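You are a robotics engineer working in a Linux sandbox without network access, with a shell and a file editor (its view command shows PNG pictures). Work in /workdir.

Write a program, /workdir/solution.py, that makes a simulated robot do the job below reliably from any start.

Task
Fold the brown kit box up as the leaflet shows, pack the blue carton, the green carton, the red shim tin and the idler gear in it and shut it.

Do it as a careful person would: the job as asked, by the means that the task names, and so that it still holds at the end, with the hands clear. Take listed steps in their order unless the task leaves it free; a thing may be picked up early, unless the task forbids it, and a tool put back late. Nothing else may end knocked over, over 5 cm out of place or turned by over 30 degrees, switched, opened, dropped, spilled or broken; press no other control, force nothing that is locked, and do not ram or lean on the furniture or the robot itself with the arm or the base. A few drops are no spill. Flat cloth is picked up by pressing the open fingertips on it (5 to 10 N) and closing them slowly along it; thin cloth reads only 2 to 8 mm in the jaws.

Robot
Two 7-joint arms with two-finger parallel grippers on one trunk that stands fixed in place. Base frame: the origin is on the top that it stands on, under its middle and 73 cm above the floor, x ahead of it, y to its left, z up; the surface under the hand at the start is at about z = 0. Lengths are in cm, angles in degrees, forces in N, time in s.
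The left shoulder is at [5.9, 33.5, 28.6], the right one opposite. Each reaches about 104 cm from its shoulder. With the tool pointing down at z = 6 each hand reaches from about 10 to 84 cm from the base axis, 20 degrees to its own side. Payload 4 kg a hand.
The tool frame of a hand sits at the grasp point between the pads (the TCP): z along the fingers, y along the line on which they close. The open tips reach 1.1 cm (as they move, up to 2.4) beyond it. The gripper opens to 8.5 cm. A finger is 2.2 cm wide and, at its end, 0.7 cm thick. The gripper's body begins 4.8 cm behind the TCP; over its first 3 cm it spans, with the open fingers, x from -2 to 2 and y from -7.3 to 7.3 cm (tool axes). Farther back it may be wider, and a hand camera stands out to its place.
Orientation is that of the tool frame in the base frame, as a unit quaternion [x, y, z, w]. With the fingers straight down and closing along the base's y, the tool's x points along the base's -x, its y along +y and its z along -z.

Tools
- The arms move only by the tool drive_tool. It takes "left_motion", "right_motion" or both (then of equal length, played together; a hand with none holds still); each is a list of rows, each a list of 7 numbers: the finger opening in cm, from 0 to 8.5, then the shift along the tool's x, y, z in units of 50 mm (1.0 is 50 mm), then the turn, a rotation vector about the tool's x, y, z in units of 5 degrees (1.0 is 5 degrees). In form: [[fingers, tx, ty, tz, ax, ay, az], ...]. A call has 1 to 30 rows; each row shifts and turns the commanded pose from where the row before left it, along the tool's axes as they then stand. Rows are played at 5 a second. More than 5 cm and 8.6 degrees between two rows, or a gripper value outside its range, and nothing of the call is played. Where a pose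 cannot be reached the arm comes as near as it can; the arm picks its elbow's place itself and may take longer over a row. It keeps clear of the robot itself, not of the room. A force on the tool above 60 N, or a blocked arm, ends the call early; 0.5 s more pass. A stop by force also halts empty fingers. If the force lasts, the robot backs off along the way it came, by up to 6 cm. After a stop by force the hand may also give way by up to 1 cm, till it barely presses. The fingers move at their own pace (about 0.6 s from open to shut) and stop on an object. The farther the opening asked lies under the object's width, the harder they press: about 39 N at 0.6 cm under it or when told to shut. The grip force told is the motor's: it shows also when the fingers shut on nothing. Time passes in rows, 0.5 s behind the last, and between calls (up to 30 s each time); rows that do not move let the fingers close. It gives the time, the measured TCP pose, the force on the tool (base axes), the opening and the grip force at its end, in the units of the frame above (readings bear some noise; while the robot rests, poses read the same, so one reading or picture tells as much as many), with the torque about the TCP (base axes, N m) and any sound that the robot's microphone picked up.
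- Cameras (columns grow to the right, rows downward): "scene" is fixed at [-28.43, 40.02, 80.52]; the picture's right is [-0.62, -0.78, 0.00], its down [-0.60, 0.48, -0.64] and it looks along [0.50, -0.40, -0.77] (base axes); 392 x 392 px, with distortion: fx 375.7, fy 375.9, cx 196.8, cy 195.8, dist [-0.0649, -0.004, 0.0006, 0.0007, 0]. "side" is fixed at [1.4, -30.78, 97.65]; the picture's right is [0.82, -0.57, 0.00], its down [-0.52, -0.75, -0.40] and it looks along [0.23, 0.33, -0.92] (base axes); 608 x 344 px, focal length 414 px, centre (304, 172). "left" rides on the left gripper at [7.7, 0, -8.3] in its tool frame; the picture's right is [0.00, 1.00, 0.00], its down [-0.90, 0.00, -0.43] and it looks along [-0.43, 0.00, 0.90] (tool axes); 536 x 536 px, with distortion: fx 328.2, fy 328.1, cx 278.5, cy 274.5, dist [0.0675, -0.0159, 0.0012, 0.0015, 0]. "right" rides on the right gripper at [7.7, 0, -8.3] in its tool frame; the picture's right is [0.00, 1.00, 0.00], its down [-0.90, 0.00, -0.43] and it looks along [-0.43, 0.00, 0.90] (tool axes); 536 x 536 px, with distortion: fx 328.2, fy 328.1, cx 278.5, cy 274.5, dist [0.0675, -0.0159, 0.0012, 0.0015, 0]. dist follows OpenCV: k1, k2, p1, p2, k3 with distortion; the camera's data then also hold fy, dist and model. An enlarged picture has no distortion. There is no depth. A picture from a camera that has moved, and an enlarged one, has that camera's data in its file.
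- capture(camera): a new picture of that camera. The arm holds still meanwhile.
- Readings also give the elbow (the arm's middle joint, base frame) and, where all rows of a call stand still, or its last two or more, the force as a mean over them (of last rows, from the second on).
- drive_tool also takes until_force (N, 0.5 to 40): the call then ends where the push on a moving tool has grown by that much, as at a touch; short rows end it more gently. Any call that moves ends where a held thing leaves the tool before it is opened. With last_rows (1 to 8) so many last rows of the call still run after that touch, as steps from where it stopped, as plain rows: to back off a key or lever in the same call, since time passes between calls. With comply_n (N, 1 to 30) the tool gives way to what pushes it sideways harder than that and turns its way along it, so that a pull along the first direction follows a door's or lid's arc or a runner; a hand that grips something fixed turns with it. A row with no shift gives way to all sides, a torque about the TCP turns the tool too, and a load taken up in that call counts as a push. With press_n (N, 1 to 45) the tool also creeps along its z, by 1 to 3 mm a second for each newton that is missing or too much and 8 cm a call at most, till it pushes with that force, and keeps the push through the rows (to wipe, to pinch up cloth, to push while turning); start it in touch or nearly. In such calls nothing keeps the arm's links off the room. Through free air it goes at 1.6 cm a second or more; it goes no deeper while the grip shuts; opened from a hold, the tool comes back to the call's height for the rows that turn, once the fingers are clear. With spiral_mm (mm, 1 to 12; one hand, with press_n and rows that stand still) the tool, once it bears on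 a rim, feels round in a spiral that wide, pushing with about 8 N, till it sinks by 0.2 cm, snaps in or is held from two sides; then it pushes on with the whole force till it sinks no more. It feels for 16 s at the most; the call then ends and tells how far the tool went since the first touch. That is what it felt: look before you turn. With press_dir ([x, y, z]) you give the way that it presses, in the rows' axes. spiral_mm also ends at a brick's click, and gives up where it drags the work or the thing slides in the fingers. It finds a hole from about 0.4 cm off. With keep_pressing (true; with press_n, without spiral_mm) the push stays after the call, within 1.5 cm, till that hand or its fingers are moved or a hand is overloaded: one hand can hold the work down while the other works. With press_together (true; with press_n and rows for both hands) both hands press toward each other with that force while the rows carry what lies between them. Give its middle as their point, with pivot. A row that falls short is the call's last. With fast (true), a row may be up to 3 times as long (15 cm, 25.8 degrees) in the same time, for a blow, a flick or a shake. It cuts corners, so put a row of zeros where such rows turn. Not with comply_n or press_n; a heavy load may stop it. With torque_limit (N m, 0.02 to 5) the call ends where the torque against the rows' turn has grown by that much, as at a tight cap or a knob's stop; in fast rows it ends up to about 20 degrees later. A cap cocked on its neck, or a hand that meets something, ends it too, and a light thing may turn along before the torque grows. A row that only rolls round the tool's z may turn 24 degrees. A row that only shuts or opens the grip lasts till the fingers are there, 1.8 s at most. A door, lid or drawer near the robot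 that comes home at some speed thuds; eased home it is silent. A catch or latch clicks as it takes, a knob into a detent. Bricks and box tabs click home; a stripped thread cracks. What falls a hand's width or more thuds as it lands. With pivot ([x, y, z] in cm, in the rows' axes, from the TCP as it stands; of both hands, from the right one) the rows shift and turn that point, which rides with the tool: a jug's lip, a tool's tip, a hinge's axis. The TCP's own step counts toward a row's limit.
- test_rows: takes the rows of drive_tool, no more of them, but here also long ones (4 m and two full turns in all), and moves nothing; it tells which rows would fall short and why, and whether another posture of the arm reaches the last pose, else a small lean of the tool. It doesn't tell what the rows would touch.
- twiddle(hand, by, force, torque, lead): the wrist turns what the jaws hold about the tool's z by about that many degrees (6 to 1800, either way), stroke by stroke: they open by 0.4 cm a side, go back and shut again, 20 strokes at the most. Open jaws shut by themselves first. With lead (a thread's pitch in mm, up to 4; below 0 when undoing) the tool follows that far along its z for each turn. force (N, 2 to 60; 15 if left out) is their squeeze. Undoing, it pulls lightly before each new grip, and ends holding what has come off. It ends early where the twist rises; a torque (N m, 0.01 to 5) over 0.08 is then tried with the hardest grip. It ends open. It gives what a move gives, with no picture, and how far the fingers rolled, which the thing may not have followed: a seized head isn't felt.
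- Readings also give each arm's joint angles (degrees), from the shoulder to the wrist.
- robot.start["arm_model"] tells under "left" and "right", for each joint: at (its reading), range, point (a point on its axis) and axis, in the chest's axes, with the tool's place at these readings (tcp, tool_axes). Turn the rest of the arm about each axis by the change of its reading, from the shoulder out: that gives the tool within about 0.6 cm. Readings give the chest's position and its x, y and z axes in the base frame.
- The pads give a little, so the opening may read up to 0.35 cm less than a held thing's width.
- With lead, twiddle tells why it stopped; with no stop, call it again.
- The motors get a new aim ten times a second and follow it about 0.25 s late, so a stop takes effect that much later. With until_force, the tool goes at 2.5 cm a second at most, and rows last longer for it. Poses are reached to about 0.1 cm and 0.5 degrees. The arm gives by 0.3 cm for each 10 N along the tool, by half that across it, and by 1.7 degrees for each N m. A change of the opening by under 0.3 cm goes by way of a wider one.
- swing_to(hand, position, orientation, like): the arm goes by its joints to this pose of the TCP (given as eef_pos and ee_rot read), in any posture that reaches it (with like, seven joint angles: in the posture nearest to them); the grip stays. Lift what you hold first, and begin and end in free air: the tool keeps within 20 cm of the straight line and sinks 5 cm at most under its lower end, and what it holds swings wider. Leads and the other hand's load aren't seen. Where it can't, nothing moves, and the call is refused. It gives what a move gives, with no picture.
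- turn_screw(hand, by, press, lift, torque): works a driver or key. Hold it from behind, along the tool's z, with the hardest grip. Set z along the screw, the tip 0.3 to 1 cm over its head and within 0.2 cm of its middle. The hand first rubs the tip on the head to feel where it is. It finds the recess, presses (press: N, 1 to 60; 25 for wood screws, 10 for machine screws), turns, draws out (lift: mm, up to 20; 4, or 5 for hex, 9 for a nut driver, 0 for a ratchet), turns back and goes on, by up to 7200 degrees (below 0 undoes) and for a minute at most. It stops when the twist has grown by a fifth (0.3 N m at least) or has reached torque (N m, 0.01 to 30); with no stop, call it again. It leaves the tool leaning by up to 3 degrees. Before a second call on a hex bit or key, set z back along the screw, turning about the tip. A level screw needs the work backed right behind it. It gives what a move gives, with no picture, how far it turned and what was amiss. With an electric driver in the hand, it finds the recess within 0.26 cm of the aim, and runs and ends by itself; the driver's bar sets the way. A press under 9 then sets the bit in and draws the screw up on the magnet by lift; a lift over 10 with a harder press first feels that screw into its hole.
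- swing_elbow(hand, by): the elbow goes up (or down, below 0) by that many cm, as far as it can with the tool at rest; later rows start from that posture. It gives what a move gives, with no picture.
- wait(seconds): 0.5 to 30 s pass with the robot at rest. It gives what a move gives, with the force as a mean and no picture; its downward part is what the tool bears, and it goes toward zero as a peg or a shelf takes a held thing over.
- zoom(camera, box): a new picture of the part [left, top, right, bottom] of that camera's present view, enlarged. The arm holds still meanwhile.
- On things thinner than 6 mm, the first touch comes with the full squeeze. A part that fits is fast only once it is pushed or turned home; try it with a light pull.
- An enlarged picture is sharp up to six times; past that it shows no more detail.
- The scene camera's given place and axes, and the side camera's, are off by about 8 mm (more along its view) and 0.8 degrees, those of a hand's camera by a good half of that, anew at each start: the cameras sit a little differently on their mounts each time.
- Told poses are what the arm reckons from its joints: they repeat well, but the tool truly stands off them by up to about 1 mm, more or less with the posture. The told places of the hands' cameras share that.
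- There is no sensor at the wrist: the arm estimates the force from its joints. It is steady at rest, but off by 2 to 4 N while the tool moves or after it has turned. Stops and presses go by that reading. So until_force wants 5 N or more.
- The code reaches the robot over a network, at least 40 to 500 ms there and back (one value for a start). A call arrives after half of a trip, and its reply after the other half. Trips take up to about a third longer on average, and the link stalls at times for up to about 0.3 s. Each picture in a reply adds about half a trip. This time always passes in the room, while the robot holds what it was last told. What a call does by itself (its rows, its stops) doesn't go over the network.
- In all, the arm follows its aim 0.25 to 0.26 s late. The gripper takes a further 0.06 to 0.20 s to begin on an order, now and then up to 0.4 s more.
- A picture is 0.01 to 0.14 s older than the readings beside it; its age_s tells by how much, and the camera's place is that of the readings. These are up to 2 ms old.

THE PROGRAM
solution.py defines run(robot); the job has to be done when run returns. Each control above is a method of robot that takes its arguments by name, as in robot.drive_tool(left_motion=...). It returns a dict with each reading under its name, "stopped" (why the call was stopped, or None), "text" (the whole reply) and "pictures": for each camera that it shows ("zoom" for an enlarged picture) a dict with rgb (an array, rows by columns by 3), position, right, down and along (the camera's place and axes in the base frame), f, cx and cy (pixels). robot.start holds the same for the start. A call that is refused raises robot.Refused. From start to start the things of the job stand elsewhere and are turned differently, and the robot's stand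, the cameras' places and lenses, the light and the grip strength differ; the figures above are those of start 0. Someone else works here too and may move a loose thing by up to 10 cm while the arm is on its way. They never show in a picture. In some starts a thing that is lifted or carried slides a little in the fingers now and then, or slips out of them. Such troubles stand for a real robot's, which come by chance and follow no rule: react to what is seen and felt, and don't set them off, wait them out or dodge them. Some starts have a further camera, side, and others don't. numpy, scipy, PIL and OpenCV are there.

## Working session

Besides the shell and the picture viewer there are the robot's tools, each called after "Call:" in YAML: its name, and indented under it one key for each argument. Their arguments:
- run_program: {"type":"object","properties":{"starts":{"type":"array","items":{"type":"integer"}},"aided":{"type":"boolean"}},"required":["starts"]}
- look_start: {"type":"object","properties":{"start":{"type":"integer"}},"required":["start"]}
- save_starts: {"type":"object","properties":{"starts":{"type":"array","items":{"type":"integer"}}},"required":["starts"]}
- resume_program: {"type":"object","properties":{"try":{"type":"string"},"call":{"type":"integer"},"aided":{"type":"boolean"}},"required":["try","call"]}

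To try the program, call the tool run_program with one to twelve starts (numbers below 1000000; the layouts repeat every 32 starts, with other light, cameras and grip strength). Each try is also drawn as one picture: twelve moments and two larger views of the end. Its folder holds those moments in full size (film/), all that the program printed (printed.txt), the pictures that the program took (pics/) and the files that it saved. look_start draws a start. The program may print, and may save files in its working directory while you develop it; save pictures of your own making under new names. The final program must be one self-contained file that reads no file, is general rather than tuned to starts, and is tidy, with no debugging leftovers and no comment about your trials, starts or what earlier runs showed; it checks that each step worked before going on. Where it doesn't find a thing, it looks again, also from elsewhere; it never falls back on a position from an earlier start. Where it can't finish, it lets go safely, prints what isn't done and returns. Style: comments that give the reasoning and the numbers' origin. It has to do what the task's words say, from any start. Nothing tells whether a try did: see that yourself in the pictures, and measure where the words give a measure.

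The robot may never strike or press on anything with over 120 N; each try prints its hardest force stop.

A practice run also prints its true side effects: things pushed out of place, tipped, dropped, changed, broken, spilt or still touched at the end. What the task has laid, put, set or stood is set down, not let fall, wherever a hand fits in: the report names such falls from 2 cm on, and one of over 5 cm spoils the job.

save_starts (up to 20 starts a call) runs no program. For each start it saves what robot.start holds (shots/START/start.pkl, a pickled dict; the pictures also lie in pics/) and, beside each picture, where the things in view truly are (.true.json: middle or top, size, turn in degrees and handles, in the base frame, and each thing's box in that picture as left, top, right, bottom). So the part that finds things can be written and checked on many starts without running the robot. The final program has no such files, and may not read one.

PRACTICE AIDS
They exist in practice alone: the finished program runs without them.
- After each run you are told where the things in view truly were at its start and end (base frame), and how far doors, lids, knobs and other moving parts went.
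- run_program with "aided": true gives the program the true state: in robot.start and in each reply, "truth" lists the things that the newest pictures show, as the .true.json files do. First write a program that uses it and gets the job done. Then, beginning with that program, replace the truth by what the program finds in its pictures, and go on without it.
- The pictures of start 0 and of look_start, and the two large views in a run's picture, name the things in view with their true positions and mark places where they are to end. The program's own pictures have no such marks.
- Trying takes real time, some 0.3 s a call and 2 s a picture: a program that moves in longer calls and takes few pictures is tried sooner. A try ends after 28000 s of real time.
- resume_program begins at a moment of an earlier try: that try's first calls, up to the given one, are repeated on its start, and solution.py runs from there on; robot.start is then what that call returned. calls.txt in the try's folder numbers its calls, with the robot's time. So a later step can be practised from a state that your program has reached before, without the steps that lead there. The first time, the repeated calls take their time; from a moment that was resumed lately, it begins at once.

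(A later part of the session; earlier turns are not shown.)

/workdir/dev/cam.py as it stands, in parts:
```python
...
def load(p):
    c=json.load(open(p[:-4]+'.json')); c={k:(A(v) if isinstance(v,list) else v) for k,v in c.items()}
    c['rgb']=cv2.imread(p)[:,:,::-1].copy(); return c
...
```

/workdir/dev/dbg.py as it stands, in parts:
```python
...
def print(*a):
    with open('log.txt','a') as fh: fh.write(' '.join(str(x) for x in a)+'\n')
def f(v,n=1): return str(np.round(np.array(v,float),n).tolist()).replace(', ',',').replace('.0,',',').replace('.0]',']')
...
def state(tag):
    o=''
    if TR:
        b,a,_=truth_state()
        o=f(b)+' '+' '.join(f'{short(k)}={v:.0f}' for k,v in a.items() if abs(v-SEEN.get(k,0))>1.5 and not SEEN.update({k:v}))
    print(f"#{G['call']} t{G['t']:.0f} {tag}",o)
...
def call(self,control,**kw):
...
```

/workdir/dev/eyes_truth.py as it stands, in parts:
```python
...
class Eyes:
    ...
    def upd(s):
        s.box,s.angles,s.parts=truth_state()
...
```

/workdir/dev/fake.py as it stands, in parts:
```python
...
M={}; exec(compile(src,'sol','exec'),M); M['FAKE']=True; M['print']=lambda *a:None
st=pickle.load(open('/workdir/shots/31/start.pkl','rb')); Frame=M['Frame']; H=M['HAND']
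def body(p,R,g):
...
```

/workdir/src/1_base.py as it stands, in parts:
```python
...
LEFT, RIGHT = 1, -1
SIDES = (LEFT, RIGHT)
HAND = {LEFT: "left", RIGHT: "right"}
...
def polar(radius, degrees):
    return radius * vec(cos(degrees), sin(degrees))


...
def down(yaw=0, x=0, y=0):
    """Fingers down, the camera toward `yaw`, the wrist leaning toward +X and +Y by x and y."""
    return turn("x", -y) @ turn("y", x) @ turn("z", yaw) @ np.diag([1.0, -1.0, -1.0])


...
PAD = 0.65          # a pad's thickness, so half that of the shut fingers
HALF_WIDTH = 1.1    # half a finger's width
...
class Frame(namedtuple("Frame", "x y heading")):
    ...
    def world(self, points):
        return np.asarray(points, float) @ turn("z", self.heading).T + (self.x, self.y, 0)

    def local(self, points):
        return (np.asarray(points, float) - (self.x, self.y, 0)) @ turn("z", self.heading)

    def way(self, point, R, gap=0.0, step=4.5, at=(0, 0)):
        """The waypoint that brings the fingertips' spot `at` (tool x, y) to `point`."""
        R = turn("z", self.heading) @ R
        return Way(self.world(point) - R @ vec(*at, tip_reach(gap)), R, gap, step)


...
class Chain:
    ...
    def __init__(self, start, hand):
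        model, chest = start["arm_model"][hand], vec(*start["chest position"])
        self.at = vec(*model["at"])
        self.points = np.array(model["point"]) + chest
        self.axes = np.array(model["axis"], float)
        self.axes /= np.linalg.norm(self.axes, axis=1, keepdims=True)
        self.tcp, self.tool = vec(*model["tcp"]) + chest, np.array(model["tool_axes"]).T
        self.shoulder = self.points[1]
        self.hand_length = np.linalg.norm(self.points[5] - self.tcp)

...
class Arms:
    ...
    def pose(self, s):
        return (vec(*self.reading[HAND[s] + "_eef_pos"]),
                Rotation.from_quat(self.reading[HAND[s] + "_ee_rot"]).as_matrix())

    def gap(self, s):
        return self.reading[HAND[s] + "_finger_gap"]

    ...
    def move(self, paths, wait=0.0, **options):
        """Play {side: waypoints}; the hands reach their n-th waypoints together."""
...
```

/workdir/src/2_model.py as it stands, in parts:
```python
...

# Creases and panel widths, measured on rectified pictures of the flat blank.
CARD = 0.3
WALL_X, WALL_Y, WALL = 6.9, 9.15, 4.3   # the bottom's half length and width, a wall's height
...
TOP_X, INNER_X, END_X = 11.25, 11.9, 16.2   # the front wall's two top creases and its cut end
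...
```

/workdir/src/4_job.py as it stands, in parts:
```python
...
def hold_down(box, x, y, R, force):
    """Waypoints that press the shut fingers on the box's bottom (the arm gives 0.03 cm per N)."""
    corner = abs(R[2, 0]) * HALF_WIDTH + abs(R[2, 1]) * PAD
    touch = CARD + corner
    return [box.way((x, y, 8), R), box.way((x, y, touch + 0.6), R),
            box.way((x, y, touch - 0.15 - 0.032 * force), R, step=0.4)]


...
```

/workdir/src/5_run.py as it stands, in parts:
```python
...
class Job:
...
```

```bash
cd /workdir && cat >> dev/dbg.py <<'EOF'

def rep(tag=''):
    a=G['job'].arms; b=G['job'].box; r=a.reading
    state(f'{tag} '+' '.join(f"{HAND[s][0]}{f(b.local(a.pose(s)[0]+a.pose(s)[1][:,2]*2.39),2)}F{f(r[HAND[s]+'_ft_force'],0)}g{a.gap(s)}" for s in SIDES))
def snap(p,size=20,cam='scene'):
    a=G['job'].arms; c=a.call('capture',camera=cam)['pictures'][cam]
    d=G['job'].box.world(p)-c['position']; z=d@c['along']; u=c['cx']+c['f']*(d@c['right'])/z; v=c['cy']+c['f']*(d@c['down'])/z; h=size/2*c['f']/z
    H,W=c['rgb'].shape[:2]
    try: a.call('zoom',camera=cam,box=[int(max(u-h,0)),int(max(v-h,0)),int(min(u+h,W)),int(min(v+h,H))])
    except Trouble as e: print(e)
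def begin(robot):
    if 'arm_model' not in robot.start: robot.start['arm_model']=ARM_MODEL
    j=Job(robot); j.eyes.upd()
    for s in SIDES:
        if j.arms.reading[HAND[s]+'_finger_force']>10: j.arms.aim[s]=j.arms.aim[s]._replace(gap=0)
    return j,j.arms,j.box
EOF
python3 - <<'EOF'
import pickle
st=pickle.load(open('/workdir/shots/31/start.pkl','rb'))
open('/workdir/dev/dbg.py','a').write('ARM_MODEL='+repr(st['arm_model'])+'\n')
print(st['arm_model']['left']); print(pickle.load(open('/workdir/shots/16/start.pkl','rb'))['arm_model']['left']['point'][:2])
EOF
cat > dev/x.py <<'EOF'
def experiment(robot):
    j,arms,box=begin(robot); rep('start')
    def tip(x, z, edge, step=0.7): return box.way((x, 0, z), down(), step=step, at=(edge * HALF_WIDTH, 0))
    def on_inner_wall(wall, hook, r):
        top = (WALL_X, CARD / 2) + polar(TOP_X - WALL_X, wall)
        top += polar(INNER_X - TOP_X, wall + min(hook - 12, 90))
        return top + polar(r, wall + hook) + polar(CARD / 2, wall + hook - 90)
    for a in (88,97,105,112):
        arms.move({LEFT:[tip(*on_inner_wall(90,a,3.2),1)]}); rep(a)
    snap((0,0,10),28)
    try: snap((0,0,10),28,'side')
    except Exception as e: print(e)
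EOF
./mk truth dev/x.py
```

```text
{'at': [27.89, 25.01, 56.83, 81.3, -20.82, 84.7, -151.73], 'range': [[-175.0, 175.0], [-126.0, 126.0], [-175.0, 175.0], [2.0, 145.0], [-175.0, 175.0], [-117.0, 117.0], [-175.0, 175.0]], 'point': [[6.0, 33.0, -12.83], [6.25, 33.48, 0.0], [14.41, 29.88, 19.07], [22.54, 25.18, 37.91], [41.07, 34.49, 35.77], [50.37, 39.47, 34.8], [50.39, 39.46, 18.06]], 'axis': [[0.0, 0.0, -1.0], [0.4678, 0.8838, 0.0], [0.3737, -0.1978, 0.9062], [-0.4145, 0.8384, 0.3539], [0.8768, 0.4721, -0.0916], [-0.4741, 0.8805, 0.0], [0.0008, 0.0004, -1.0]], 'slides': [False, False, False, False, False, False, False], 'tcp': [50.4, 39.47, 3.85], 'tool_axes': [[-1.0, -0.0005, -0.0008], [-0.0005, 1.0, 0.0004], [0.0008, 0.0004, -1.0]]}
[[6.0, 33.0, -12.83], [6.15, 33.52, 0.0]]
```

Call:
resume_program:
  try: "039_start31"
  call: 39
  aided: true

```text
start 31: the program ran to its end; ended at 93 s after 8 calls; force stops 0; side effects: kit box is still touched; kit box inner is still touched; picture: runs/040_start31/film.png
truly, at the start (base frame, cm): brown kit box middle [25.8, 4.0, 0.2], turned 92.0 degrees; blue carton middle [17.8, -17.1, 1.0], turned 82.0 degrees; brown kit box inside top [25.6, 4.0, 0.3], turned 92.0 degrees; green carton middle [8.0, -22.8, 0.9], turned -4.0 degrees; red shim tin middle [28.8, 34.9, 0.9], turned 161.0 degrees; idler gear middle [22.3, 24.4, 0.9], turned -35.0 degrees; brown kit box left front ear middle [35.5, -6.9, 0.2], turned to -0.0 degrees (shut 90.0, open 0.0); brown kit box wall top middle [37.3, 4.5, 0.2], turned to -0.0 degrees (shut 90.0, open 0.0); brown kit box front wall middle [34.9, 4.4, 0.2], turned to -0.0 degrees (shut 90.0, open 0.0); brown kit box inner wall middle [39.8, 4.6, 0.2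], turned to -0.0 degrees (shut 90.0, open 0.0); brown kit box left side middle [26.2, -7.3, 0.2], turned to 0.0 degrees (shut 90.0, open 0.0); brown kit box right front ear middle [34.6, 15.7, 0.2], turned to -0.0 degrees (shut 90.0, open 0.0); brown kit box left back ear middle [17.2, -7.6, 0.2], turned to 0.0 degrees (shut 90.0, open 0.0); brown kit box back wall middle [16.7, 3.7, 0.2], turned to -0.0 degrees (shut 90.0, open 0.0); brown kit box right side middle [25.4, 15.4, 0.2], turned to 0.0 degrees (shut 90.0, open 0.0); brown kit box right back ear middle [16.4, 15.0, 0.2], turned to 0.0 degrees (shut 90.0, open 0.0)
truly, at the end (base frame, cm): brown kit box middle [22.7, 0.4, 0.1], turned 91.0 degrees; blue carton middle [17.8, -17.1, 1.0], turned 82.0 degrees; brown kit box inside top [22.6, 0.4, 0.3], turned 91.0 degrees; green carton middle [8.0, -22.8, 0.9], turned -4.0 degrees; red shim tin middle [28.8, 34.9, 0.9], turned 161.0 degrees; idler gear middle [22.3, 24.4, 0.9], turned -35.0 degrees; brown kit box inner wall middle [26.7, 0.5, 4.7], turned to 25.9 degrees (shut 90.0, open 0.0); brown kit box back wall middle [13.7, 0.3, 0.1], turned to 0.3 degrees (shut 90.0, open 0.0); brown kit box wall top middle [29.1, 0.5, 4.6], turned to 62.4 degrees (shut 90.0, open 0.0); brown kit box front wall middle [29.5, 0.5, 2.3], turned to 93.2 degrees (shut 90.0, open 0.0); brown kit box left front ear middle [27.8, -6.7, 2.5], turned to 127.1 degrees (shut 90.0, open 0.0); brown kit box right front ear middle [27.6, 7.7, 2.5], turned to 126.9 degrees (shut 90.0, open 0.0); brown kit box left back ear middle [13.8, -9.1, 2.3], turned to -1.0 degrees (shut 90.0, open 0.0); brown kit box left side middle [22.8, -9.0, 2.3], turned to 83.7 degrees (shut 90.0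, open 0.0); brown kit box right back ear middle [13.6, 9.8, 2.3], turned to -0.9 degrees (shut 90.0, open 0.0); brown kit box right side middle [22.6, 9.8, 2.3], turned to 83.7 degrees (shut 90.0, open 0.0)
truly, parts that move: brown kit box left front ear turns from 90 (shut) to 0 (open) degrees: -0 at the start, -3.7 to 139.7 on the way, 127.1 at the end; brown kit box wall top turns from 90 (shut) to 0 (open) degrees: -0 at the start, -0 to 76.3 on the way, 62.4 at the end; brown kit box front wall turns from 90 (shut) to 0 (open) degrees: -0 at the start, -0 to 93.8 on the way, 93.2 at the end; brown kit box inner wall turns from 90 (shut) to 0 (open) degrees: -0 at the start, -0 to 25.9 on the way, 25.9 at the end; brown kit box left side turns from 90 (shut) to 0 (open) degrees: 0 at the start, 0 to 136.2 on the way, 83.7 at the end; brown kit box right front ear turns from 90 (shut) to 0 (open) degrees: -0 at the start, -4.2 to 139.5 on the way, 126.9 at the end; brown kit box left back ear turns from 90 (shut) to 0 (open) degrees: 0 at the start, -3.7 to 0.2 on the way, -1 at the end; brown kit box back wall turns from 90 (shut) to 0 (open) degrees: -0 at the start, -0 to 0.3 on the way, 0.3 at the end
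```

```bash
cd /workdir && ./lg; ./vw 2 500
```

```text
/workdir/runs/040_start31
23:42:56
#0 t0 start l[3.8,0.01,5.51]F[0,2,-0]g0.0 r[-4.39,0,0.51]F[-2,-6,34]g0.0 [22.7,0.4,1] front=86 top=75 inner=9 s+=78 fe+=121 s-=78 fe-=120
#1 t90 88 l[2.21,-0.09,5.11]F[2,6,3]g0.0 r[-4.39,0,0.51]F[-2,-5,34]g0.0 [22.7,0.4,1] front=94 top=71 s+=82 fe+=127 s-=82 fe-=127
#2 t91 97 l[2.18,-0.11,4.97]F[2,6,15]g0.0 r[-4.39,0,0.51]F[-2,-5,34]g0.0 [22.7,0.4,1] top=67 inner=16
#3 t91 105 l[2.19,-0.09,4.85]F[0,8,22]g0.0 r[-4.39,0,0.51]F[-2,-5,34]g0.0 [22.7,0.4,1] top=64 inner=22
#4 t92 112 l[2.24,-0.11,4.74]F[-3,9,31]g0.0 r[-4.39,-0,0.51]F[-2,-5,34]g0.0 [22.7,0.4,1] inner=25
#8 t92 end [22.7,0.4,1] 
wall 196
47 92.6 s zoom
```

View /workdir/v/a.png

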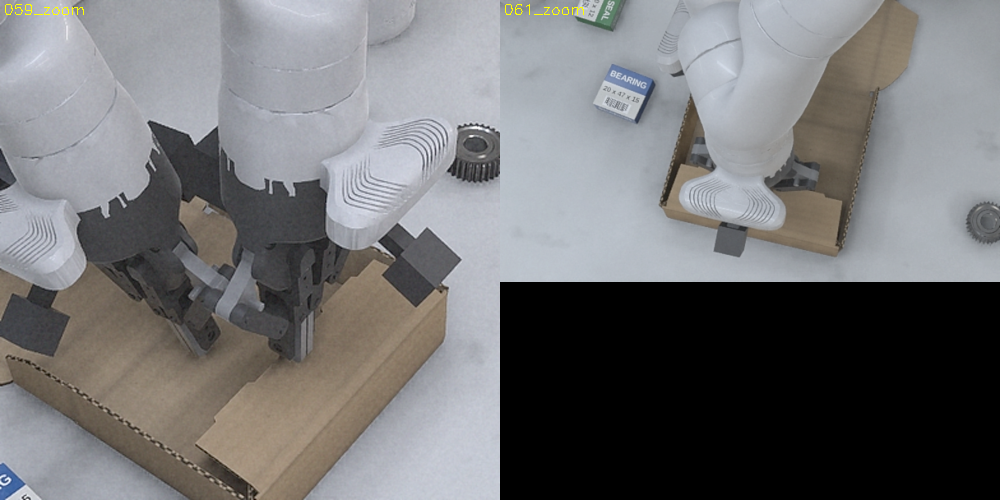

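```bash
cd /workdir && for r in 021 025; do cut -c1-200 $(find runs/${r}_start31 -name log.txt); echo; done; for r in 017 018 019 020; do echo $r; cut -c1-160 $(find runs/${r}_start31 -name log.txt) | head -24; done
```

```text
held t125.5 l[18.6,0,0.5]F[-1,4,-4.0] r[-3.5,-0,0.7]F[-2,-3,19.0] [31.4,1.4,0.2] 94  lbe=-30 lfe=82 ls=83 rs=78 wt=15
(15, 1.5) t126.8 l[16.7,0,1.8]F[6,4,-3.0] [31.4,1.4,0.2] 94  iw=2 lbe=-30 lfe=82 ls=83 rfe=78 rs=78 wt=20
(13.5, 2.5) t128.0 l[15.8,0,3.2]F[12,5,4.0] [31.3,1.4,0.2] 94  iw=10 lbe=-30 lfe=82 ls=83 rfe=78 rs=78 wt=34
(12, 3.5) t129.2 l[14,0,4.4]F[8,7,8.0] [31.3,1.4,0.2] 94  iw=14 lbe=-30 lfe=82 ls=83 rfe=78 rs=78 wt=56
(11, 4) t130.2 l[12.3,0.1,4.1]F[1,4,-2.0] [31.3,1.4,0.2] 94  fw=6 iw=11 lbe=-30 lfe=82 ls=83 rfe=78 rs=78 wt=75
10,100 t131.5 l[11.3,0,5.1]F[2,5,-4.0] [31.3,1.4,0.1] 94  fw=18 iw=10 lbe=-30 lfe=82 ls=83 rfe=78 rs=78 wt=75
30,95 t132.6 l[9.8,-0,6.1]F[2,4,-3.0] [31.3,1.4,0.1] 94  fw=34 iw=10 lbe=-30 lfe=82 ls=83 rfe=78 rs=78 wt=75
50,90 t133.8 l[7.8,0,6.5]F[2,5,-3.0] [31.3,1.4,0.1] 94  fw=50 iw=10 lbe=-30 lfe=82 ls=83 rfe=78 rs=78 wt=76
70,85 t135.0 l[5.8,-0.1,6.4]F[1,4,-2.0] [31.3,1.4,0.1] 94  fw=66 iw=10 lbe=-30 lfe=85 ls=83 rfe=87 rs=77 wt=77
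85,82 t136.2 l[4.2,-0,5.7]F[1,4,-3.0] [31.3,1.4,0.1] 94  fw=81 iw=10 lbe=-30 lfe=95 ls=83 rfe=106 rs=79 wt=75
90,82 t137.0 l[3.8,-0,5.5]F[-0,4,-0.0] [31.3,1.4,0.1] 94  fw=85 iw=10 lbe=-30 lfe=99 ls=84 rfe=111 rs=81 wt=75
90,88 t138.4 l[2.1,-0.1,5.0]F[-0,5,1.0] [31.3,1.4,0.1] 94  fw=91 iw=13 lbe=-30 lfe=102 ls=86 rfe=106 rs=85 wt=72
90,105 t139.4 l[2.1,-0,4.0]F[-2,5,2.0] [31.3,1.4,0.1] 94  fw=91 iw=13 lbe=-30 lfe=100 ls=90 rfe=100 rs=90 wt=87
90,120 t140.4 l[2.3,-0,3.2]F[-4,5,2.0] [31.3,1.4,0.1] 94  fw=91 iw=15 lbe=-30 lfe=92 ls=91 rfe=92 rs=91 wt=98
90,135 t141.4 l[2.7,-0,2.5]F[-5,4,3.0] [31.3,1.4,0.1] 94  fw=91 iw=31 lbe=-30 lfe=92 ls=91 rfe=91 rs=91 wt=99
90,150 t142.4 l[3.2,-0,1.9]F[-4,3,2.0] [31.3,1.4,0.1] 94  fw=91 iw=47 lbe=-30 lfe=91 ls=91 rfe=90 rs=91 wt=99
90,165 t143.3 l[3.7,-0,1.6]F[-8,4,4.0] [31.4,1.4,0.1] 94  fw=90 iw=56 lbe=-30 lfe=90 ls=91 rfe=90 rs=91 wt=98
90,180 t144.3 l[4.2,-0,1.6]F[-14,5,8.0] [31.7,1.5,0.1] 94  fw=89 iw=59 lbe=-30 lfe=90 ls=91 rfe=90 rs=91 wt=98
90,190 t145.1 l[4.5,-0.1,1.7]F[-17,4,8.0] [32.0,1.5,0.2] 94  fw=88 iw=60 lbe=-30 lfe=90 ls=91 rfe=90 rs=91 wt=98
back t146.4 l[3.9,0,1.6]F[-3,4,-2.0] [32.0,1.5,0.2] 94  fw=88 iw=52 lbe=-30 lfe=90 ls=91 rfe=90 rs=90 wt=97

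4.6 t174.7 l[6.6,-0,4.7]F[-1,2,-0.0] [32.9,1.4,0.2] 92  fw=90 iw=101 lbe=-31 lfe=90 ls=91 rs=89 wt=78
{'stopped': None, 't': 174.7, 'pictures': {}}
  NOTE heard: click, click
4.4 t175.4 l[6.6,-0,4.6]F[-2,2,3.0] [32.9,1.4,0.2] 92  fw=89 iw=98 lbe=-31 lfe=90 ls=91 rs=89 wt=81
{'stopped': None, 't': 175.4, 'heard': 'click, click', 'pictures': {}}
4.1 t176.2 l[6.7,-0,4.6]F[-3,4,8.0] [32.9,1.4,0.2] 92  fw=89 iw=98 lbe=-31 lfe=90 ls=91 rs=89 wt=81
{'stopped': None, 't': 176.2, 'pictures': {}}
3.8 t177.0 l[6.7,-0,4.6]F[-3,5,14.0] [32.9,1.4,0.3] 92 1 fw=89 iw=98 lbe=-31 lfe=90 ls=91 rs=89 wt=81
{'stopped': None, 't': 177.0, 'pictures': {}}
up t177.8 l[6.7,0,7.0]F[-0,3,-4.0] r[-4.9,-0,4.3]F[-2,-2,1.0] [32.9,1.4,0.2] 92  fw=89 iw=98 lbe=-31 lfe=90 ls=91 rs=89 wt=81
  NOTE taken

017
lift t35.7 l[-0.1,13,2.5]F[-1,18,-1.0] [31.3,1.2,0.2] 92  rs=36
over145 2 t39.9 l[-0,7,2.6]F[-2,7,2.0] [31.3,1.2,0.2] 92  rbe=-7 rfe=-7 rs=138
rel t41.5 l[-0.1,11.8,3.5]F[-2,5,2.0] [31.3,1.2,0.2] 92  rs=68
over145 4 t47.6 l[-0,7.1,2.5]F[-0,8,1.0] [31.3,1.2,0.2] 92  rbe=-7 rfe=-7 rs=138
rel t49.3 l[-0.1,11.8,3.5]F[-3,6,3.0] [31.3,1.3,0.2] 92  rs=67
over145 10 t62.0 l[-0,7.1,2.5]F[-1,7,2.0] [31.3,1.3,0.2] 92  rbe=-8 rfe=-8 rs=138
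rel t63.6 l[-0.1,11.7,3.5]F[-1,5,3.0] [31.3,1.3,0.2] 92  rs=70
lift t72.5 r[-0.1,-13,2.4]F[3,-14,6.0] [31.3,1.4,0.1] 92  ls=35 rs=69
over160 0 t74.7 r[0,-6.7,2.2]F[-2,-8,21.0] [31.3,1.4,0.1] 92  lbe=-17 lfe=-17 ls=144 rs=69
rel t76.3 r[0,-11.7,3.5]F[-1,-2,14.0] [31.3,1.4,0.1] 92  lbe=-6 lfe=-6 ls=69 rs=69
over175 0 t78.5 r[0,-6.5,1.9]F[-3,-14,38.0] [31.3,1.4,0.1] 92  lbe=-31 lfe=-31 ls=149 rs=69
rel t80.0 r[0,-11.6,3.6]F[-0,0,12.0] [31.3,1.4,0.2] 92  lbe=-17 lfe=-18 ls=72 rs=69
over175 3 t85.2 r[0.1,-6.4,1.3]F[-1,-8,22.0] [31.3,1.4,0.1] 92  lbe=-77 lfe=-77 ls=160 rs=69
rel t86.8 r[-0.1,-11.7,3.1]F[1,3,1.0] [31.3,1.4,0.2] 92  lbe=-40 lfe=-39 ls=91 rs=69
ear t93.0 r[4.7,-6.1,1.5]F[2,1,1.0] [31.5,1.4,0.2] 94  lbe=-30 lfe=149 ls=84 rs=69
rel t94.3 r[9,-5.9,7.1]F[2,1,1.0] [31.5,1.3,0.2] 94  lbe=-30 lfe=82 ls=83 rs=69
ear t103.8 l[4.7,6.1,1.5]F[-1,4,-4.0] [31.4,1.4,0.2] 94  lbe=-30 lfe=82 ls=83 rfe=142 rs=80
rel t105.3 l[8.9,6,7.0]F[-1,3,-4.0] [31.4,1.4,0.2] 94  lbe=-30 lfe=82 ls=83 rfe=78 rs=78
push t114.4 l[13.8,0,0.2]F[5,2,-1.0] [31.4,1.4,0.2] 94  lbe=-30 lfe=82 ls=83 rfe=78 rs=78
lift t116.2 l[13.1,0.1,2.8]F[6,4,-1.0] [31.4,1.4,0.1] 94  fw=9 iw=9 lbe=-30 lfe=82 ls=83 rfe=78 rs=78 wt=10
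lift t117.2 l[12.5,0.1,3.8]F[8,6,0.0] [31.4,1.4,0.1] 94  fw=11 iw=14 lbe=-30 lfe=82 ls=83 rfe=78 rs=78 wt=16
lift t118.3 l[10.6,0,4.3]F[1,2,-2.0] [31.4,1.4,0.2] 94  lbe=-30 lfe=82 ls=83 rfe=78 rs=78 wt=15
lift t119.3 l[9.1,0,5.4]F[-0,3,-2.0] [31.4,1.4,0.2] 94  lbe=-30 lfe=82 ls=83 rfe=78 rs=78 wt=15
018
under t123.6 l[14.3,-0.1,3.7]F[-2,2,-3.0] [31.4,1.4,0.2] 94  lbe=-30 lfe=82 ls=83 rfe=78 rs=78 wt=15
75 t125.2 l[9.8,-0,7.5]F[0,3,-4.0] [31.4,1.4,0.2] 94  lbe=-30 lfe=82 ls=83 rfe=78 rs=78 wt=15
90 t126.4 l[7.8,0,7.9]F[0,3,-2.0] [31.4,1.4,0.2] 94  lbe=-30 lfe=82 ls=83 rfe=78 rs=78 wt=15
30 t127.4 l[6.9,-0.1,7.9]F[0,3,-2.0] [31.4,1.4,0.2] 94  lbe=-30 lfe=82 ls=83 rfe=78 rs=78 wt=15
45 t128.7 l[6.6,-0,7.3]F[0,3,-1.0] [31.4,1.4,0.2] 94  lbe=-30 lfe=82 ls=83 rfe=78 rs=78 wt=15
60 t129.6 l[6.4,-0,6.5]F[-1,3,-2.0] [31.4,1.4,0.2] 94  lbe=-30 lfe=82 ls=83 rfe=78 rs=78 wt=15
75 t130.6 l[5.9,-0.1,5.6]F[-1,2,-3.0] [31.4,1.4,0.2] 94  lbe=-30 lfe=82 ls=83 rfe=78 rs=78 wt=15
90 t131.6 l[5.7,-0.1,4.7]F[-1,2,-1.0] [31.4,1.4,0.2] 94  lbe=-30 lfe=82 ls=83 rfe=78 rs=78 wt=15
100 g3.92 t133.3 l[5.2,-0,4.0]F[-0,2,-2.0] [31.4,1.4,0.2] 94  lbe=-30 lfe=82 ls=83 rfe=78 rs=78 wt=15
115 g3.74 t134.8 l[5.2,-0,3.1]F[-1,2,-2.0] [31.4,1.4,0.2] 94  lbe=-30 lfe=82 ls=83 rfe=78 rs=78 wt=15
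130 g3.36 t136.3 l[5.5,-0,2.4]F[0,2,-4.0] [31.4,1.4,0.2] 94  lbe=-30 lfe=82 ls=83 rfe=78 rs=78 wt=15
145 g2.76 t137.4 l[5.8,0,1.8]F[-0,3,-2.0] [31.4,1.4,0.2] 94  lbe=-30 lfe=82 ls=83 rfe=78 rs=78 wt=15
160 g2.03 t138.4 l[6.1,-0.1,1.5]F[-2,4,-1.0] [31.4,1.4,0.2] 94  lbe=-30 lfe=82 ls=83 rfe=78 rs=78 wt=15
170 g1.57 t139.8 l[6.3,0,1.3]F[-2,3,-2.0] [31.4,1.4,0.2] 94  lbe=-30 lfe=82 ls=83 rfe=78 rs=78 wt=15
pinch g0.53 t141.0 l[6.6,-0,1.3]F[-3,2,-3.0] [31.4,1.4,0.2] 94  lbe=-30 lfe=82 ls=83 rfe=78 rs=78 wt=15
open g3.01 t142.7 l[6.6,-0,1.3]F[-3,2,-3.0] [31.4,1.4,0.2] 94  lbe=-30 lfe=82 ls=83 rfe=78 rs=78 wt=15
019
under t124.0 l[13,0,2.7]F[1,2,-4.0] [31.2,1.4,0.2] 95  fw=19 iw=10 lbe=-30 lfe=82 ls=83 rfe=78 rs=78 wt=37
10,85 t125.5 l[11.8,0,4.6]F[0,2,-5.0] [31.2,1.4,0.2] 95  fw=40 iw=7 lbe=-30 lfe=82 ls=83 rfe=78 rs=78 wt=30
18,95 t126.7 l[10.6,-0,5.2]F[2,3,-0.0] [31.2,1.4,0.1] 95  fw=51 iw=7 lbe=-30 lfe=82 ls=83 rfe=78 rs=78 wt=32
32,95 t127.8 l[9.2,-0.1,5.8]F[2,2,-2.0] [31.2,1.4,0.1] 95  fw=65 iw=7 lbe=-30 lfe=85 ls=83 rfe=82 rs=77 wt=31
46,95 t129.0 l[7.9,-0,6.0]F[3,1,-2.0] [31.2,1.4,0.1] 95  fw=79 iw=6 lbe=-30 lfe=87 ls=83 rfe=86 rs=77 wt=28
60,95 t130.3 l[7.4,-0,6.0]F[0,2,1.0] [31.2,1.4,0.1] 95  fw=91 iw=6 lbe=-30 lfe=98 ls=82 rfe=96 rs=77 wt=29
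72,95 t131.1 l[7.1,-0.1,5.5]F[1,3,2.0] [31.2,1.4,0.1] 95  fw=93 iw=9 lbe=-30 lfe=110 ls=82 rfe=101 rs=77 wt=39
83,97 t132.6 l[6.3,-0,4.8]F[-0,2,4.0] [31.2,1.4,0.1] 95  fw=92 iw=10 lbe=-30 lfe=105 ls=82 rfe=101 rs=78 wt=42
86,110 g3.44 4.03 t133.9 l[5.8,-0.1,4.0]F[0,2,3.0] [31.2,1.4,0.1] 95  fw=92 iw=10 lbe=-30 lfe=104 ls=82 rfe=100 rs=78 wt=43
88,125 g3.15 3.88 t135.4 l[5.7,-0.1,3.4]F[-0,2,6.0] [31.2,1.4,0.1] 95  fw=92 iw=13 lbe=-30 lfe=103 ls=82 rfe=100 rs=79 wt=44
89,140 g2.70 3.67 t136.5 l[5.8,-0.1,3.0]F[-2,2,9.0] [31.2,1.4,0.1] 95  fw=89 iw=15 lbe=-30 lfe=94 ls=82 rfe=96 rs=80 wt=50
90,155 g2.11 3.88 t137.3 l[6.2,-0.1,2.7]F[-1,3,8.0] [31.2,1.4,0.1] 95  fw=83 iw=16 lbe=-30 lfe=88 ls=82 rfe=90 rs=81 wt=59
90,168 g1.55 4.03 t138.2 l[6.3,-0.1,2.4]F[-4,4,8.0] [31.2,1.4,0.1] 95  fw=81 iw=16 lbe=-30 lfe=88 ls=82 rfe=88 rs=82 wt=64
  STOP stopped in row 3 (left hand): the held thing left the tool; the commanded pose is now the measured one
HALT
halt t 139.3 l: [37.56, 1.74, 4.57] d[-0.15, -0.1, 0.25] F[-1.8, 3.1, 3.4] g4.13 r: [29.19, -3.46, 2.91] d[-0.11, 0.02, 0.07] F[0.5, -1.1, 4.9] g0.0
[51.1, 39.2, 10.3, 106.2, -12.1, 36.0, -127.0] [16.8, 43.2, -39.0, 140.2, -43.2, -24.5, -86.3]
020
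under t124.0 l[13,1.8,3.0]F[2,2,-4.0] [31.1,1.4,0.2] 95  fw=20 iw=9 lbe=-30 lfe=82 ls=83 rfe=78 rs=78 wt=36
40,38 t126.1 l[12,1.9,7.0]F[0,3,-2.0] [31.1,1.4,0.2] 95  fw=38 iw=6 lbe=-30 lfe=82 ls=83 rfe=78 rs=78 wt=29
60,38 t127.6 l[9.4,1.9,8.2]F[2,2,-3.0] [31.1,1.4,0.2] 95  fw=55 iw=8 lbe=-30 lfe=82 ls=83 rfe=79 rs=77 wt=33
80,38 t129.2 l[6.7,1.9,8.4]F[2,3,-3.0] [31.1,1.4,0.2] 95  fw=74 iw=8 lbe=-30 lfe=86 ls=83 rfe=85 rs=77 wt=33
86,50 t130.4 l[5.2,1.9,7.9]F[1,1,-2.0] [31.1,1.4,0.1] 95  fw=87 iw=8 lbe=-30 lfe=89 ls=83 rfe=90 rs=77 wt=31
88,70 t131.7 l[4.1,1.9,6.8]F[2,2,3.0] [31.1,1.4,0.1] 95  fw=92 iw=13 lbe=-30 lfe=108 ls=82 rfe=100 rs=78 wt=41
89,90 t132.9 l[3.7,1.9,5.6]F[2,2,6.0] [31.1,1.4,0.1] 95  fw=92 iw=49 lbe=-30 lfe=104 ls=82 rfe=98 rs=79 wt=35
90,105 t134.1 l[3.7,1.9,5.1]F[2,3,13.0] [31.1,1.4,0.1] 95  fw=92 iw=62 lbe=-30 lfe=102 ls=82 rfe=97 rs=80 wt=33
90,120 t134.9 l[3.9,1.9,4.7]F[1,5,17.0] [31.1,1.4,0.1] 95  fw=91 iw=80 lbe=-30 lfe=98 ls=82 rfe=95 rs=80 wt=27
90,135 t135.7 l[3.8,1.8,4.0]F[-1,4,14.0] [31.1,1.4,0.1] 95  fw=91 iw=90 lbe=-30 lfe=93 ls=83 rfe=93 rs=82 wt=32
free t136.7 l[3.8,1.9,3.8]F[-0,3,9.0] r[-2,-4,5.8]F[2,-0,1.0] [31.2,1.4,0.2] 95  fw=91 iw=94 lbe=-30 lfe=93 ls=83 rfe=93 rs=83 wt=34
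astride t138.0 l[3.8,1.9,3.6]F[-1,2,6.0] r[5,-4.8,1.2]F[0,0,2.0] [31.2,1.4,0.2] 95  fw=91 iw=95 lbe=-30 lfe=93 ls=84 rfe=93 rs=84 wt=36
touch t139.8 l[3.9,1.9,3.3]F[-1,3,-2.0] r[5.5,-5,1.6]F[0,0,0.0] [31.6,1.6,0.4] 94 1 fw=89 iw=108 lbe=-31 lfe=89 ls=84 rfe=89 rs=84 wt=27
away t141.4 l[3,14,9.1]F[-1,2,-1.0] r[5.5,-5,1.6]F[1,0,2.0] [31.6,1.6,0.4] 94 1 fw=89 iw=109 lbe=-31 lfe=89 ls=84 rfe=89 rs=84 wt=26
pinch g3.53 t142.6 r[6,-5,1.3]F[-0,-1,4.0] [32.0,1.6,0.3] 94 1 fw=89 iw=114 lbe=-31 lfe=90 ls=84 rfe=90 rs=84 wt=23
pinch g3.43 t144.0 r[6.4,-5.1,1.3]F[0,0,2.0] [32.4,1.6,0.4] 94 1 fw=90 iw=118 lbe=-31 lfe=90 ls=84 rfe=90 rs=84 wt=21
pinch g3.33 t145.2 r[6.6,-5.1,1.3]F[-1,2,2.0] [32.6,1.7,0.5] 94 1 fw=90 iw=119 lbe=-31 lfe=90 ls=85 rfe=90 rs=85 wt=21
open t146.3 r[6.6,-5.1,1.3]F[-0,1,2.0] [32.6,1.7,0.4] 94 1 fw=89 iw=118 lbe=-31 lfe=90 ls=85 rfe=90 rs=85 wt=22
```

View /workdir/v/blank.png

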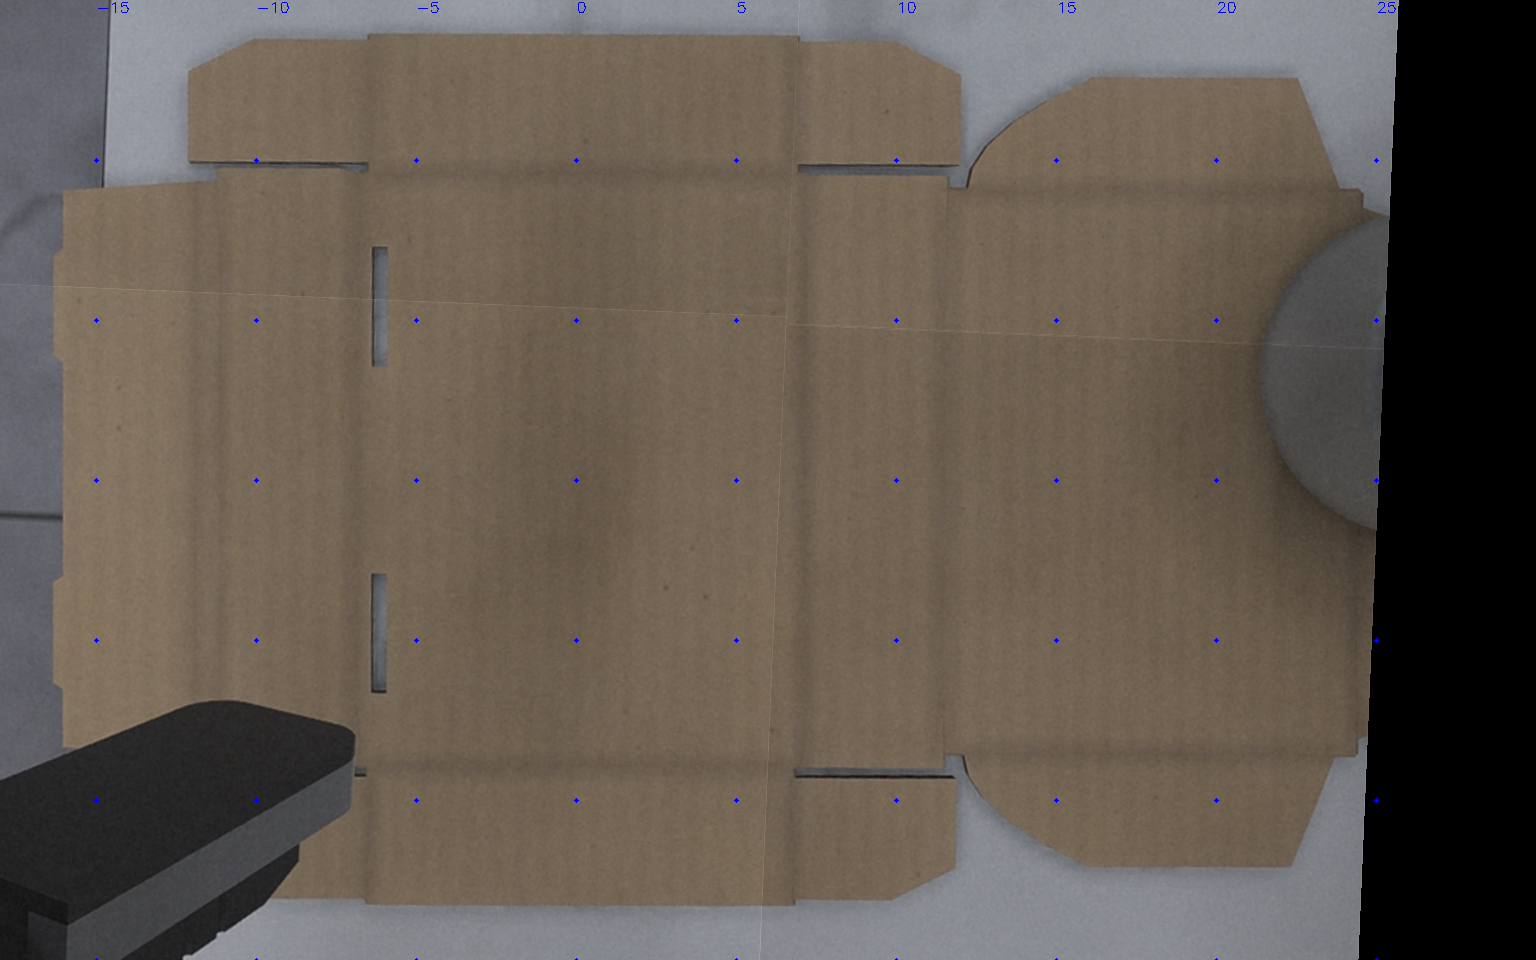

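```bash
cd /workdir && ls runs/039_start16/film; sed -n 59,76p runs/039_start16/calls.txt | tr '\n' ';'; cat > dev/x.py <<'EOF'
def experiment(robot):
    j,arms,box=begin(robot); s=RIGHT; x=3
    def tip(r,z,step=4.5): return box.way((x,s*(WALL_Y+r+PAD),z),down(),step=step)
    arms.move({s:[tip(5,8),tip(5,.7)], -s: hold_down(box, x, -s * 3, down(y=-s * 20), 25)},wait=.4); rep('over')
    for z in (.2,.1,0,-.08,-.2):
        arms.move({s:[tip(4.9,z)]},wait=.4); rep(z)
    arms.move({s:[tip(4.9,-.08)]})
    for r in (4.5,4.2,3.95,3.7):
        arms.move({s:[tip(r,-.08)]},wait=.4); rep(r)
    snap((3,-13.5,1),8); snap((3,-13.5,1),8,'right')
    for a,b in ((5,.65),(12,.8),(20,.9)):
        arms.move({s:[tip(*polar(4.3-b,a))]}); rep(a)
    snap((3,-13.5,1),8); snap((3,-13.5,1),8,'right')
    print(arms.reading['right_joint angles'])
EOF
./mk truth dev/x.py
```

```text
00_0s.png
01_17s.png
02_42s.png
03_64s.png
04_85s.png
05_112s.png
06_129s.png
07_156s.png
08_184s.png
09_220s.png
10_264s.png
11_295s.png
59 143.0 s capture;60 147.5 s drive_tool;61 154.3 s drive_tool;62 155.6 s drive_tool;63 158.6 s drive_tool;64 162.7 s drive_tool;65 164.7 s drive_tool;66 167.5 s drive_tool;67 171.0 s drive_tool;68 172.8 s drive_tool;69 174.4 s drive_tool;70 175.6 s drive_tool;71 176.6 s drive_tool;72 178.9 s drive_tool;73 179.2 s capture;74 179.7 s capture;75 184.1 s drive_tool;76 190.9 s drive_tool;
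```

Call:
resume_program:
  try: "039_start16"
  call: 22
  aided: true

```text
start 16: the program ran to its end; ended at 78 s after 22 calls; force stops 0; side effects: kit box is still touched; kit box left side is still touched; picture: runs/041_start16/film.png
truly, at the start (base frame, cm): brown kit box middle [21.2, -3.4, 0.2], turned 92.0 degrees; blue carton middle [28.7, -37.3, 1.0], turned -131.0 degrees; brown kit box inside top [21.0, -3.4, 0.3], turned 92.0 degrees; green carton middle [0.4, -21.8, 0.9], turned 123.0 degrees; red shim tin middle [3.5, 22.0, 0.9], turned 160.0 degrees; idler gear middle [14.3, 16.0, 0.9], turned 162.0 degrees; brown kit box right front ear middle [30.2, 8.2, 0.2], turned to -0.0 degrees (shut 90.0, open 0.0); brown kit box inner wall middle [35.2, -3.0, 0.2], turned to -0.0 degrees (shut 90.0, open 0.0); brown kit box wall top middle [32.8, -3.1, 0.2], turned to -0.0 degrees (shut 90.0, open 0.0); brown kit box front wall middle [30.3, -3.1, 0.2], turned to -0.0 degrees (shut 90.0, open 0.0); brown kit box left front ear middle [30.8, -14.4, 0.2], turned to -0.0 degrees (shut 90.0, open 0.0); brown kit box left side middle [21.5, -14.7, 0.2], turned to 0.0 degrees (shut 90.0, open 0.0); brown kit box right side middle [20.9, 7.9, 0.2], turned to 0.0 degrees (shut 90.0, open 0.0); brown kit box left back ear middle [12.5, -14.9, 0.2], turned to 0.0 degrees (shut 90.0, open 0.0)
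truly, at the end (base frame, cm): brown kit box middle [22.3, -0.4, 0.2], turned 90.0 degrees; blue carton middle [28.7, -37.3, 1.0], turned -131.0 degrees; brown kit box inside top [22.1, -0.4, 0.3], turned 90.0 degrees; green carton middle [0.4, -21.8, 0.9], turned 123.0 degrees; red shim tin middle [3.5, 22.0, 0.9], turned 160.0 degrees; idler gear middle [14.3, 16.0, 0.9], turned 162.0 degrees; brown kit box left side middle [22.4, -11.7, 0.7], turned to 14.2 degrees (shut 90.0, open 0.0); brown kit box right side middle [22.2, 9.3, 2.2], turned to 74.8 degrees (shut 90.0, open 0.0); brown kit box left front ear middle [31.7, -11.6, 0.7], turned to 0.0 degrees (shut 90.0, open 0.0); brown kit box front wall middle [31.4, -0.3, 0.2], turned to 0.1 degrees (shut 90.0, open 0.0); brown kit box right front ear middle [31.5, 9.4, 2.2], turned to -1.0 degrees (shut 90.0, open 0.0); brown kit box wall top middle [33.9, -0.3, 0.2], turned to -0.0 degrees (shut 90.0, open 0.0); brown kit box inner wall middle [36.3, -0.3, 0.2], turned to -0.0 degrees (shut 90.0, open 0.0); brown kit box left back ear middle [13.4, -11.7, 0.7], turned to 0.2 degrees (shut 90.0, open 0.0); brown kit box back wall middle [13.2, -0.5, 0.2], turned to 0.0 degrees (shut 90.0, open 0.0); brown kit box right back ear middle [13.2, 9.3, 2.2], turned to -1.0 degrees (shut 90.0, open 0.0)
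truly, parts that move: brown kit box right front ear turns from 90 (shut) to 0 (open) degrees: -0 at the start, -3.3 to -0 on the way, -1 at the end; brown kit box inner wall turns from 90 (shut) to 0 (open) degrees: -0 at the start, -0 to -0 on the way, -0 at the end; brown kit box wall top turns from 90 (shut) to 0 (open) degrees: -0 at the start, -0 to -0 on the way, -0 at the end; brown kit box front wall turns from 90 (shut) to 0 (open) degrees: -0 at the start, -0 to 0.1 on the way, 0.1 at the end; brown kit box left front ear turns from 90 (shut) to 0 (open) degrees: -0 at the start, -0 to -0 on the way, 0 at the end; brown kit box left side turns from 90 (shut) to 0 (open) degrees: 0 at the start, 0 to 14.2 on the way, 14.2 at the end; brown kit box right side turns from 90 (shut) to 0 (open) degrees: 0 at the start, 0 to 136 on the way, 74.8 at the end; brown kit box left back ear turns from 90 (shut) to 0 (open) degrees: 0 at the start, 0 to 0.2 on the way, 0.2 at the end
```

```bash
cd /workdir && ./lg; ./vw 4 300
```

```text
/workdir/runs/041_start16
23:47:20
#1 t58 over l[3.13,3.06,0.36]F[-4,2,22]g0.0 r[2.98,-14.91,0.76]F[-0,-1,-1]g0.0 [22.4,-0.5,1] s+=75
#2 t59 0.2 l[3.13,3.06,0.36]F[-4,2,22]g0.0 r[2.98,-14.78,0.21]F[-0,-1,0]g0.0 [22.4,-0.5,1] 
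#3 t60 0.1 l[3.13,3.06,0.36]F[-4,2,21]g0.0 r[3.02,-14.75,0.13]F[-0,-0,-0]g0.0 [22.4,-0.5,1] 
#4 t62 0 l[3.14,3.05,0.36]F[-4,2,22]g0.0 r[2.98,-14.76,0.02]F[-0,0,-0]g0.0 [22.4,-0.5,1] 
#5 t63 -0.08 l[3.14,3.05,0.36]F[-4,1,21]g0.0 r[2.98,-14.76,0.02]F[-0,-0,-1]g0.0 [22.4,-0.5,1] 
#6 t65 -0.2 l[3.14,3.05,0.36]F[-4,1,21]g0.0 r[3,-14.74,0]F[-0,-0,3]g0.0 [22.4,-0.5,1] 
#8 t67 4.5 l[3.14,3.05,0.36]F[-4,1,21]g0.0 r[2.99,-14.41,0.03]F[1,-0,0]g0.0 [22.4,-0.5,1] 
#9 t69 4.2 l[3.14,3.05,0.36]F[-4,1,21]g0.0 r[3.03,-14.11,0.01]F[1,-1,0]g0.0 [22.4,-0.5,1] 
#10 t70 3.95 l[3.14,3.04,0.36]F[-4,1,21]g0.0 r[3.02,-13.94,0]F[1,-3,3]g0.0 [22.4,-0.5,1] 
#11 t72 3.7 l[3.14,3.04,0.36]F[-4,1,21]g0.0 r[3.02,-13.89,0.02]F[3,-8,0]g0.0 [22.4,-0.5,1] 
#16 t74 5 l[3.14,3.05,0.36]F[-3,2,21]g0.0 r[3.02,-13.85,0.23]F[3,-7,-2]g0.0 [22.4,-0.5,1] s-=3
#17 t75 12 l[3.13,3.06,0.36]F[-3,2,21]g0.0 r[2.97,-13.79,0.68]F[4,-9,-3]g0.0 [22.3,-0.5,1] s-=9
#18 t76 20 l[3.11,3.08,0.36]F[-4,2,23]g0.0 r[2.89,-13.67,1.07]F[3,-10,-3]g0.0 [22.3,-0.4,0] s-=14
[47.4, 29.7, 3.8, 138.0, -5.7, 13.2, -37.7]
#22 t76 end [22.3,-0.4,0] 
wall 145
44 78.1 s zoom
```

View /workdir/v/a.png

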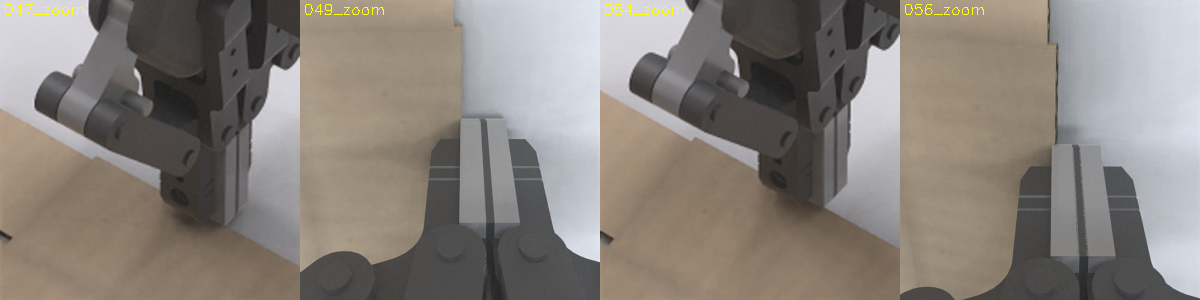

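```bash
cd /workdir && cat > dev/x.py <<'EOF'
def experiment(robot):
    j,arms,box=begin(robot)
    def tip(x, z, edge=-1, step=0.7): return box.way((x, 0, z), down(), step=step, at=(edge * HALF_WIDTH, 0))
    def on_inner_wall(wall, hook, r):
        top = (WALL_X, CARD / 2) + polar(TOP_X - WALL_X, wall)
        top += polar(INNER_X - TOP_X, wall + min(hook - 12, 90))
        return top + polar(r, wall + hook) + polar(CARD / 2, wall + hook - 90)
    arms.move({LEFT:[tip(17,8,step=4.5),tip(17,.7,step=4.5),tip(17,-.1)], RIGHT: hold_down(box, -4.5, 0, down(-90, x=-14, y=-14), 38)}); rep('down')
    arms.move({LEFT:[tip(15.4,-.1,step=.35)]},wait=.4); rep('push')
    for a in (10,20,30,45):
        x,z=polar(4.05,a); arms.move({LEFT:[tip(TOP_X+x,z)]}); rep(a)
    snap((13,0,2),14)
    for an in ((0,60),(0,75),(0,90),(10,100)):
        arms.move({LEFT:[tip(*on_inner_wall(*an,3.7))]}); rep(an)
    snap((13,0,2),14)
    arms.move({LEFT:[tip(16,5)]}); rep('rel')
    snap((13,0,2),14); rep()
EOF
./mk truth dev/x.py
```

```text
(no output)
```

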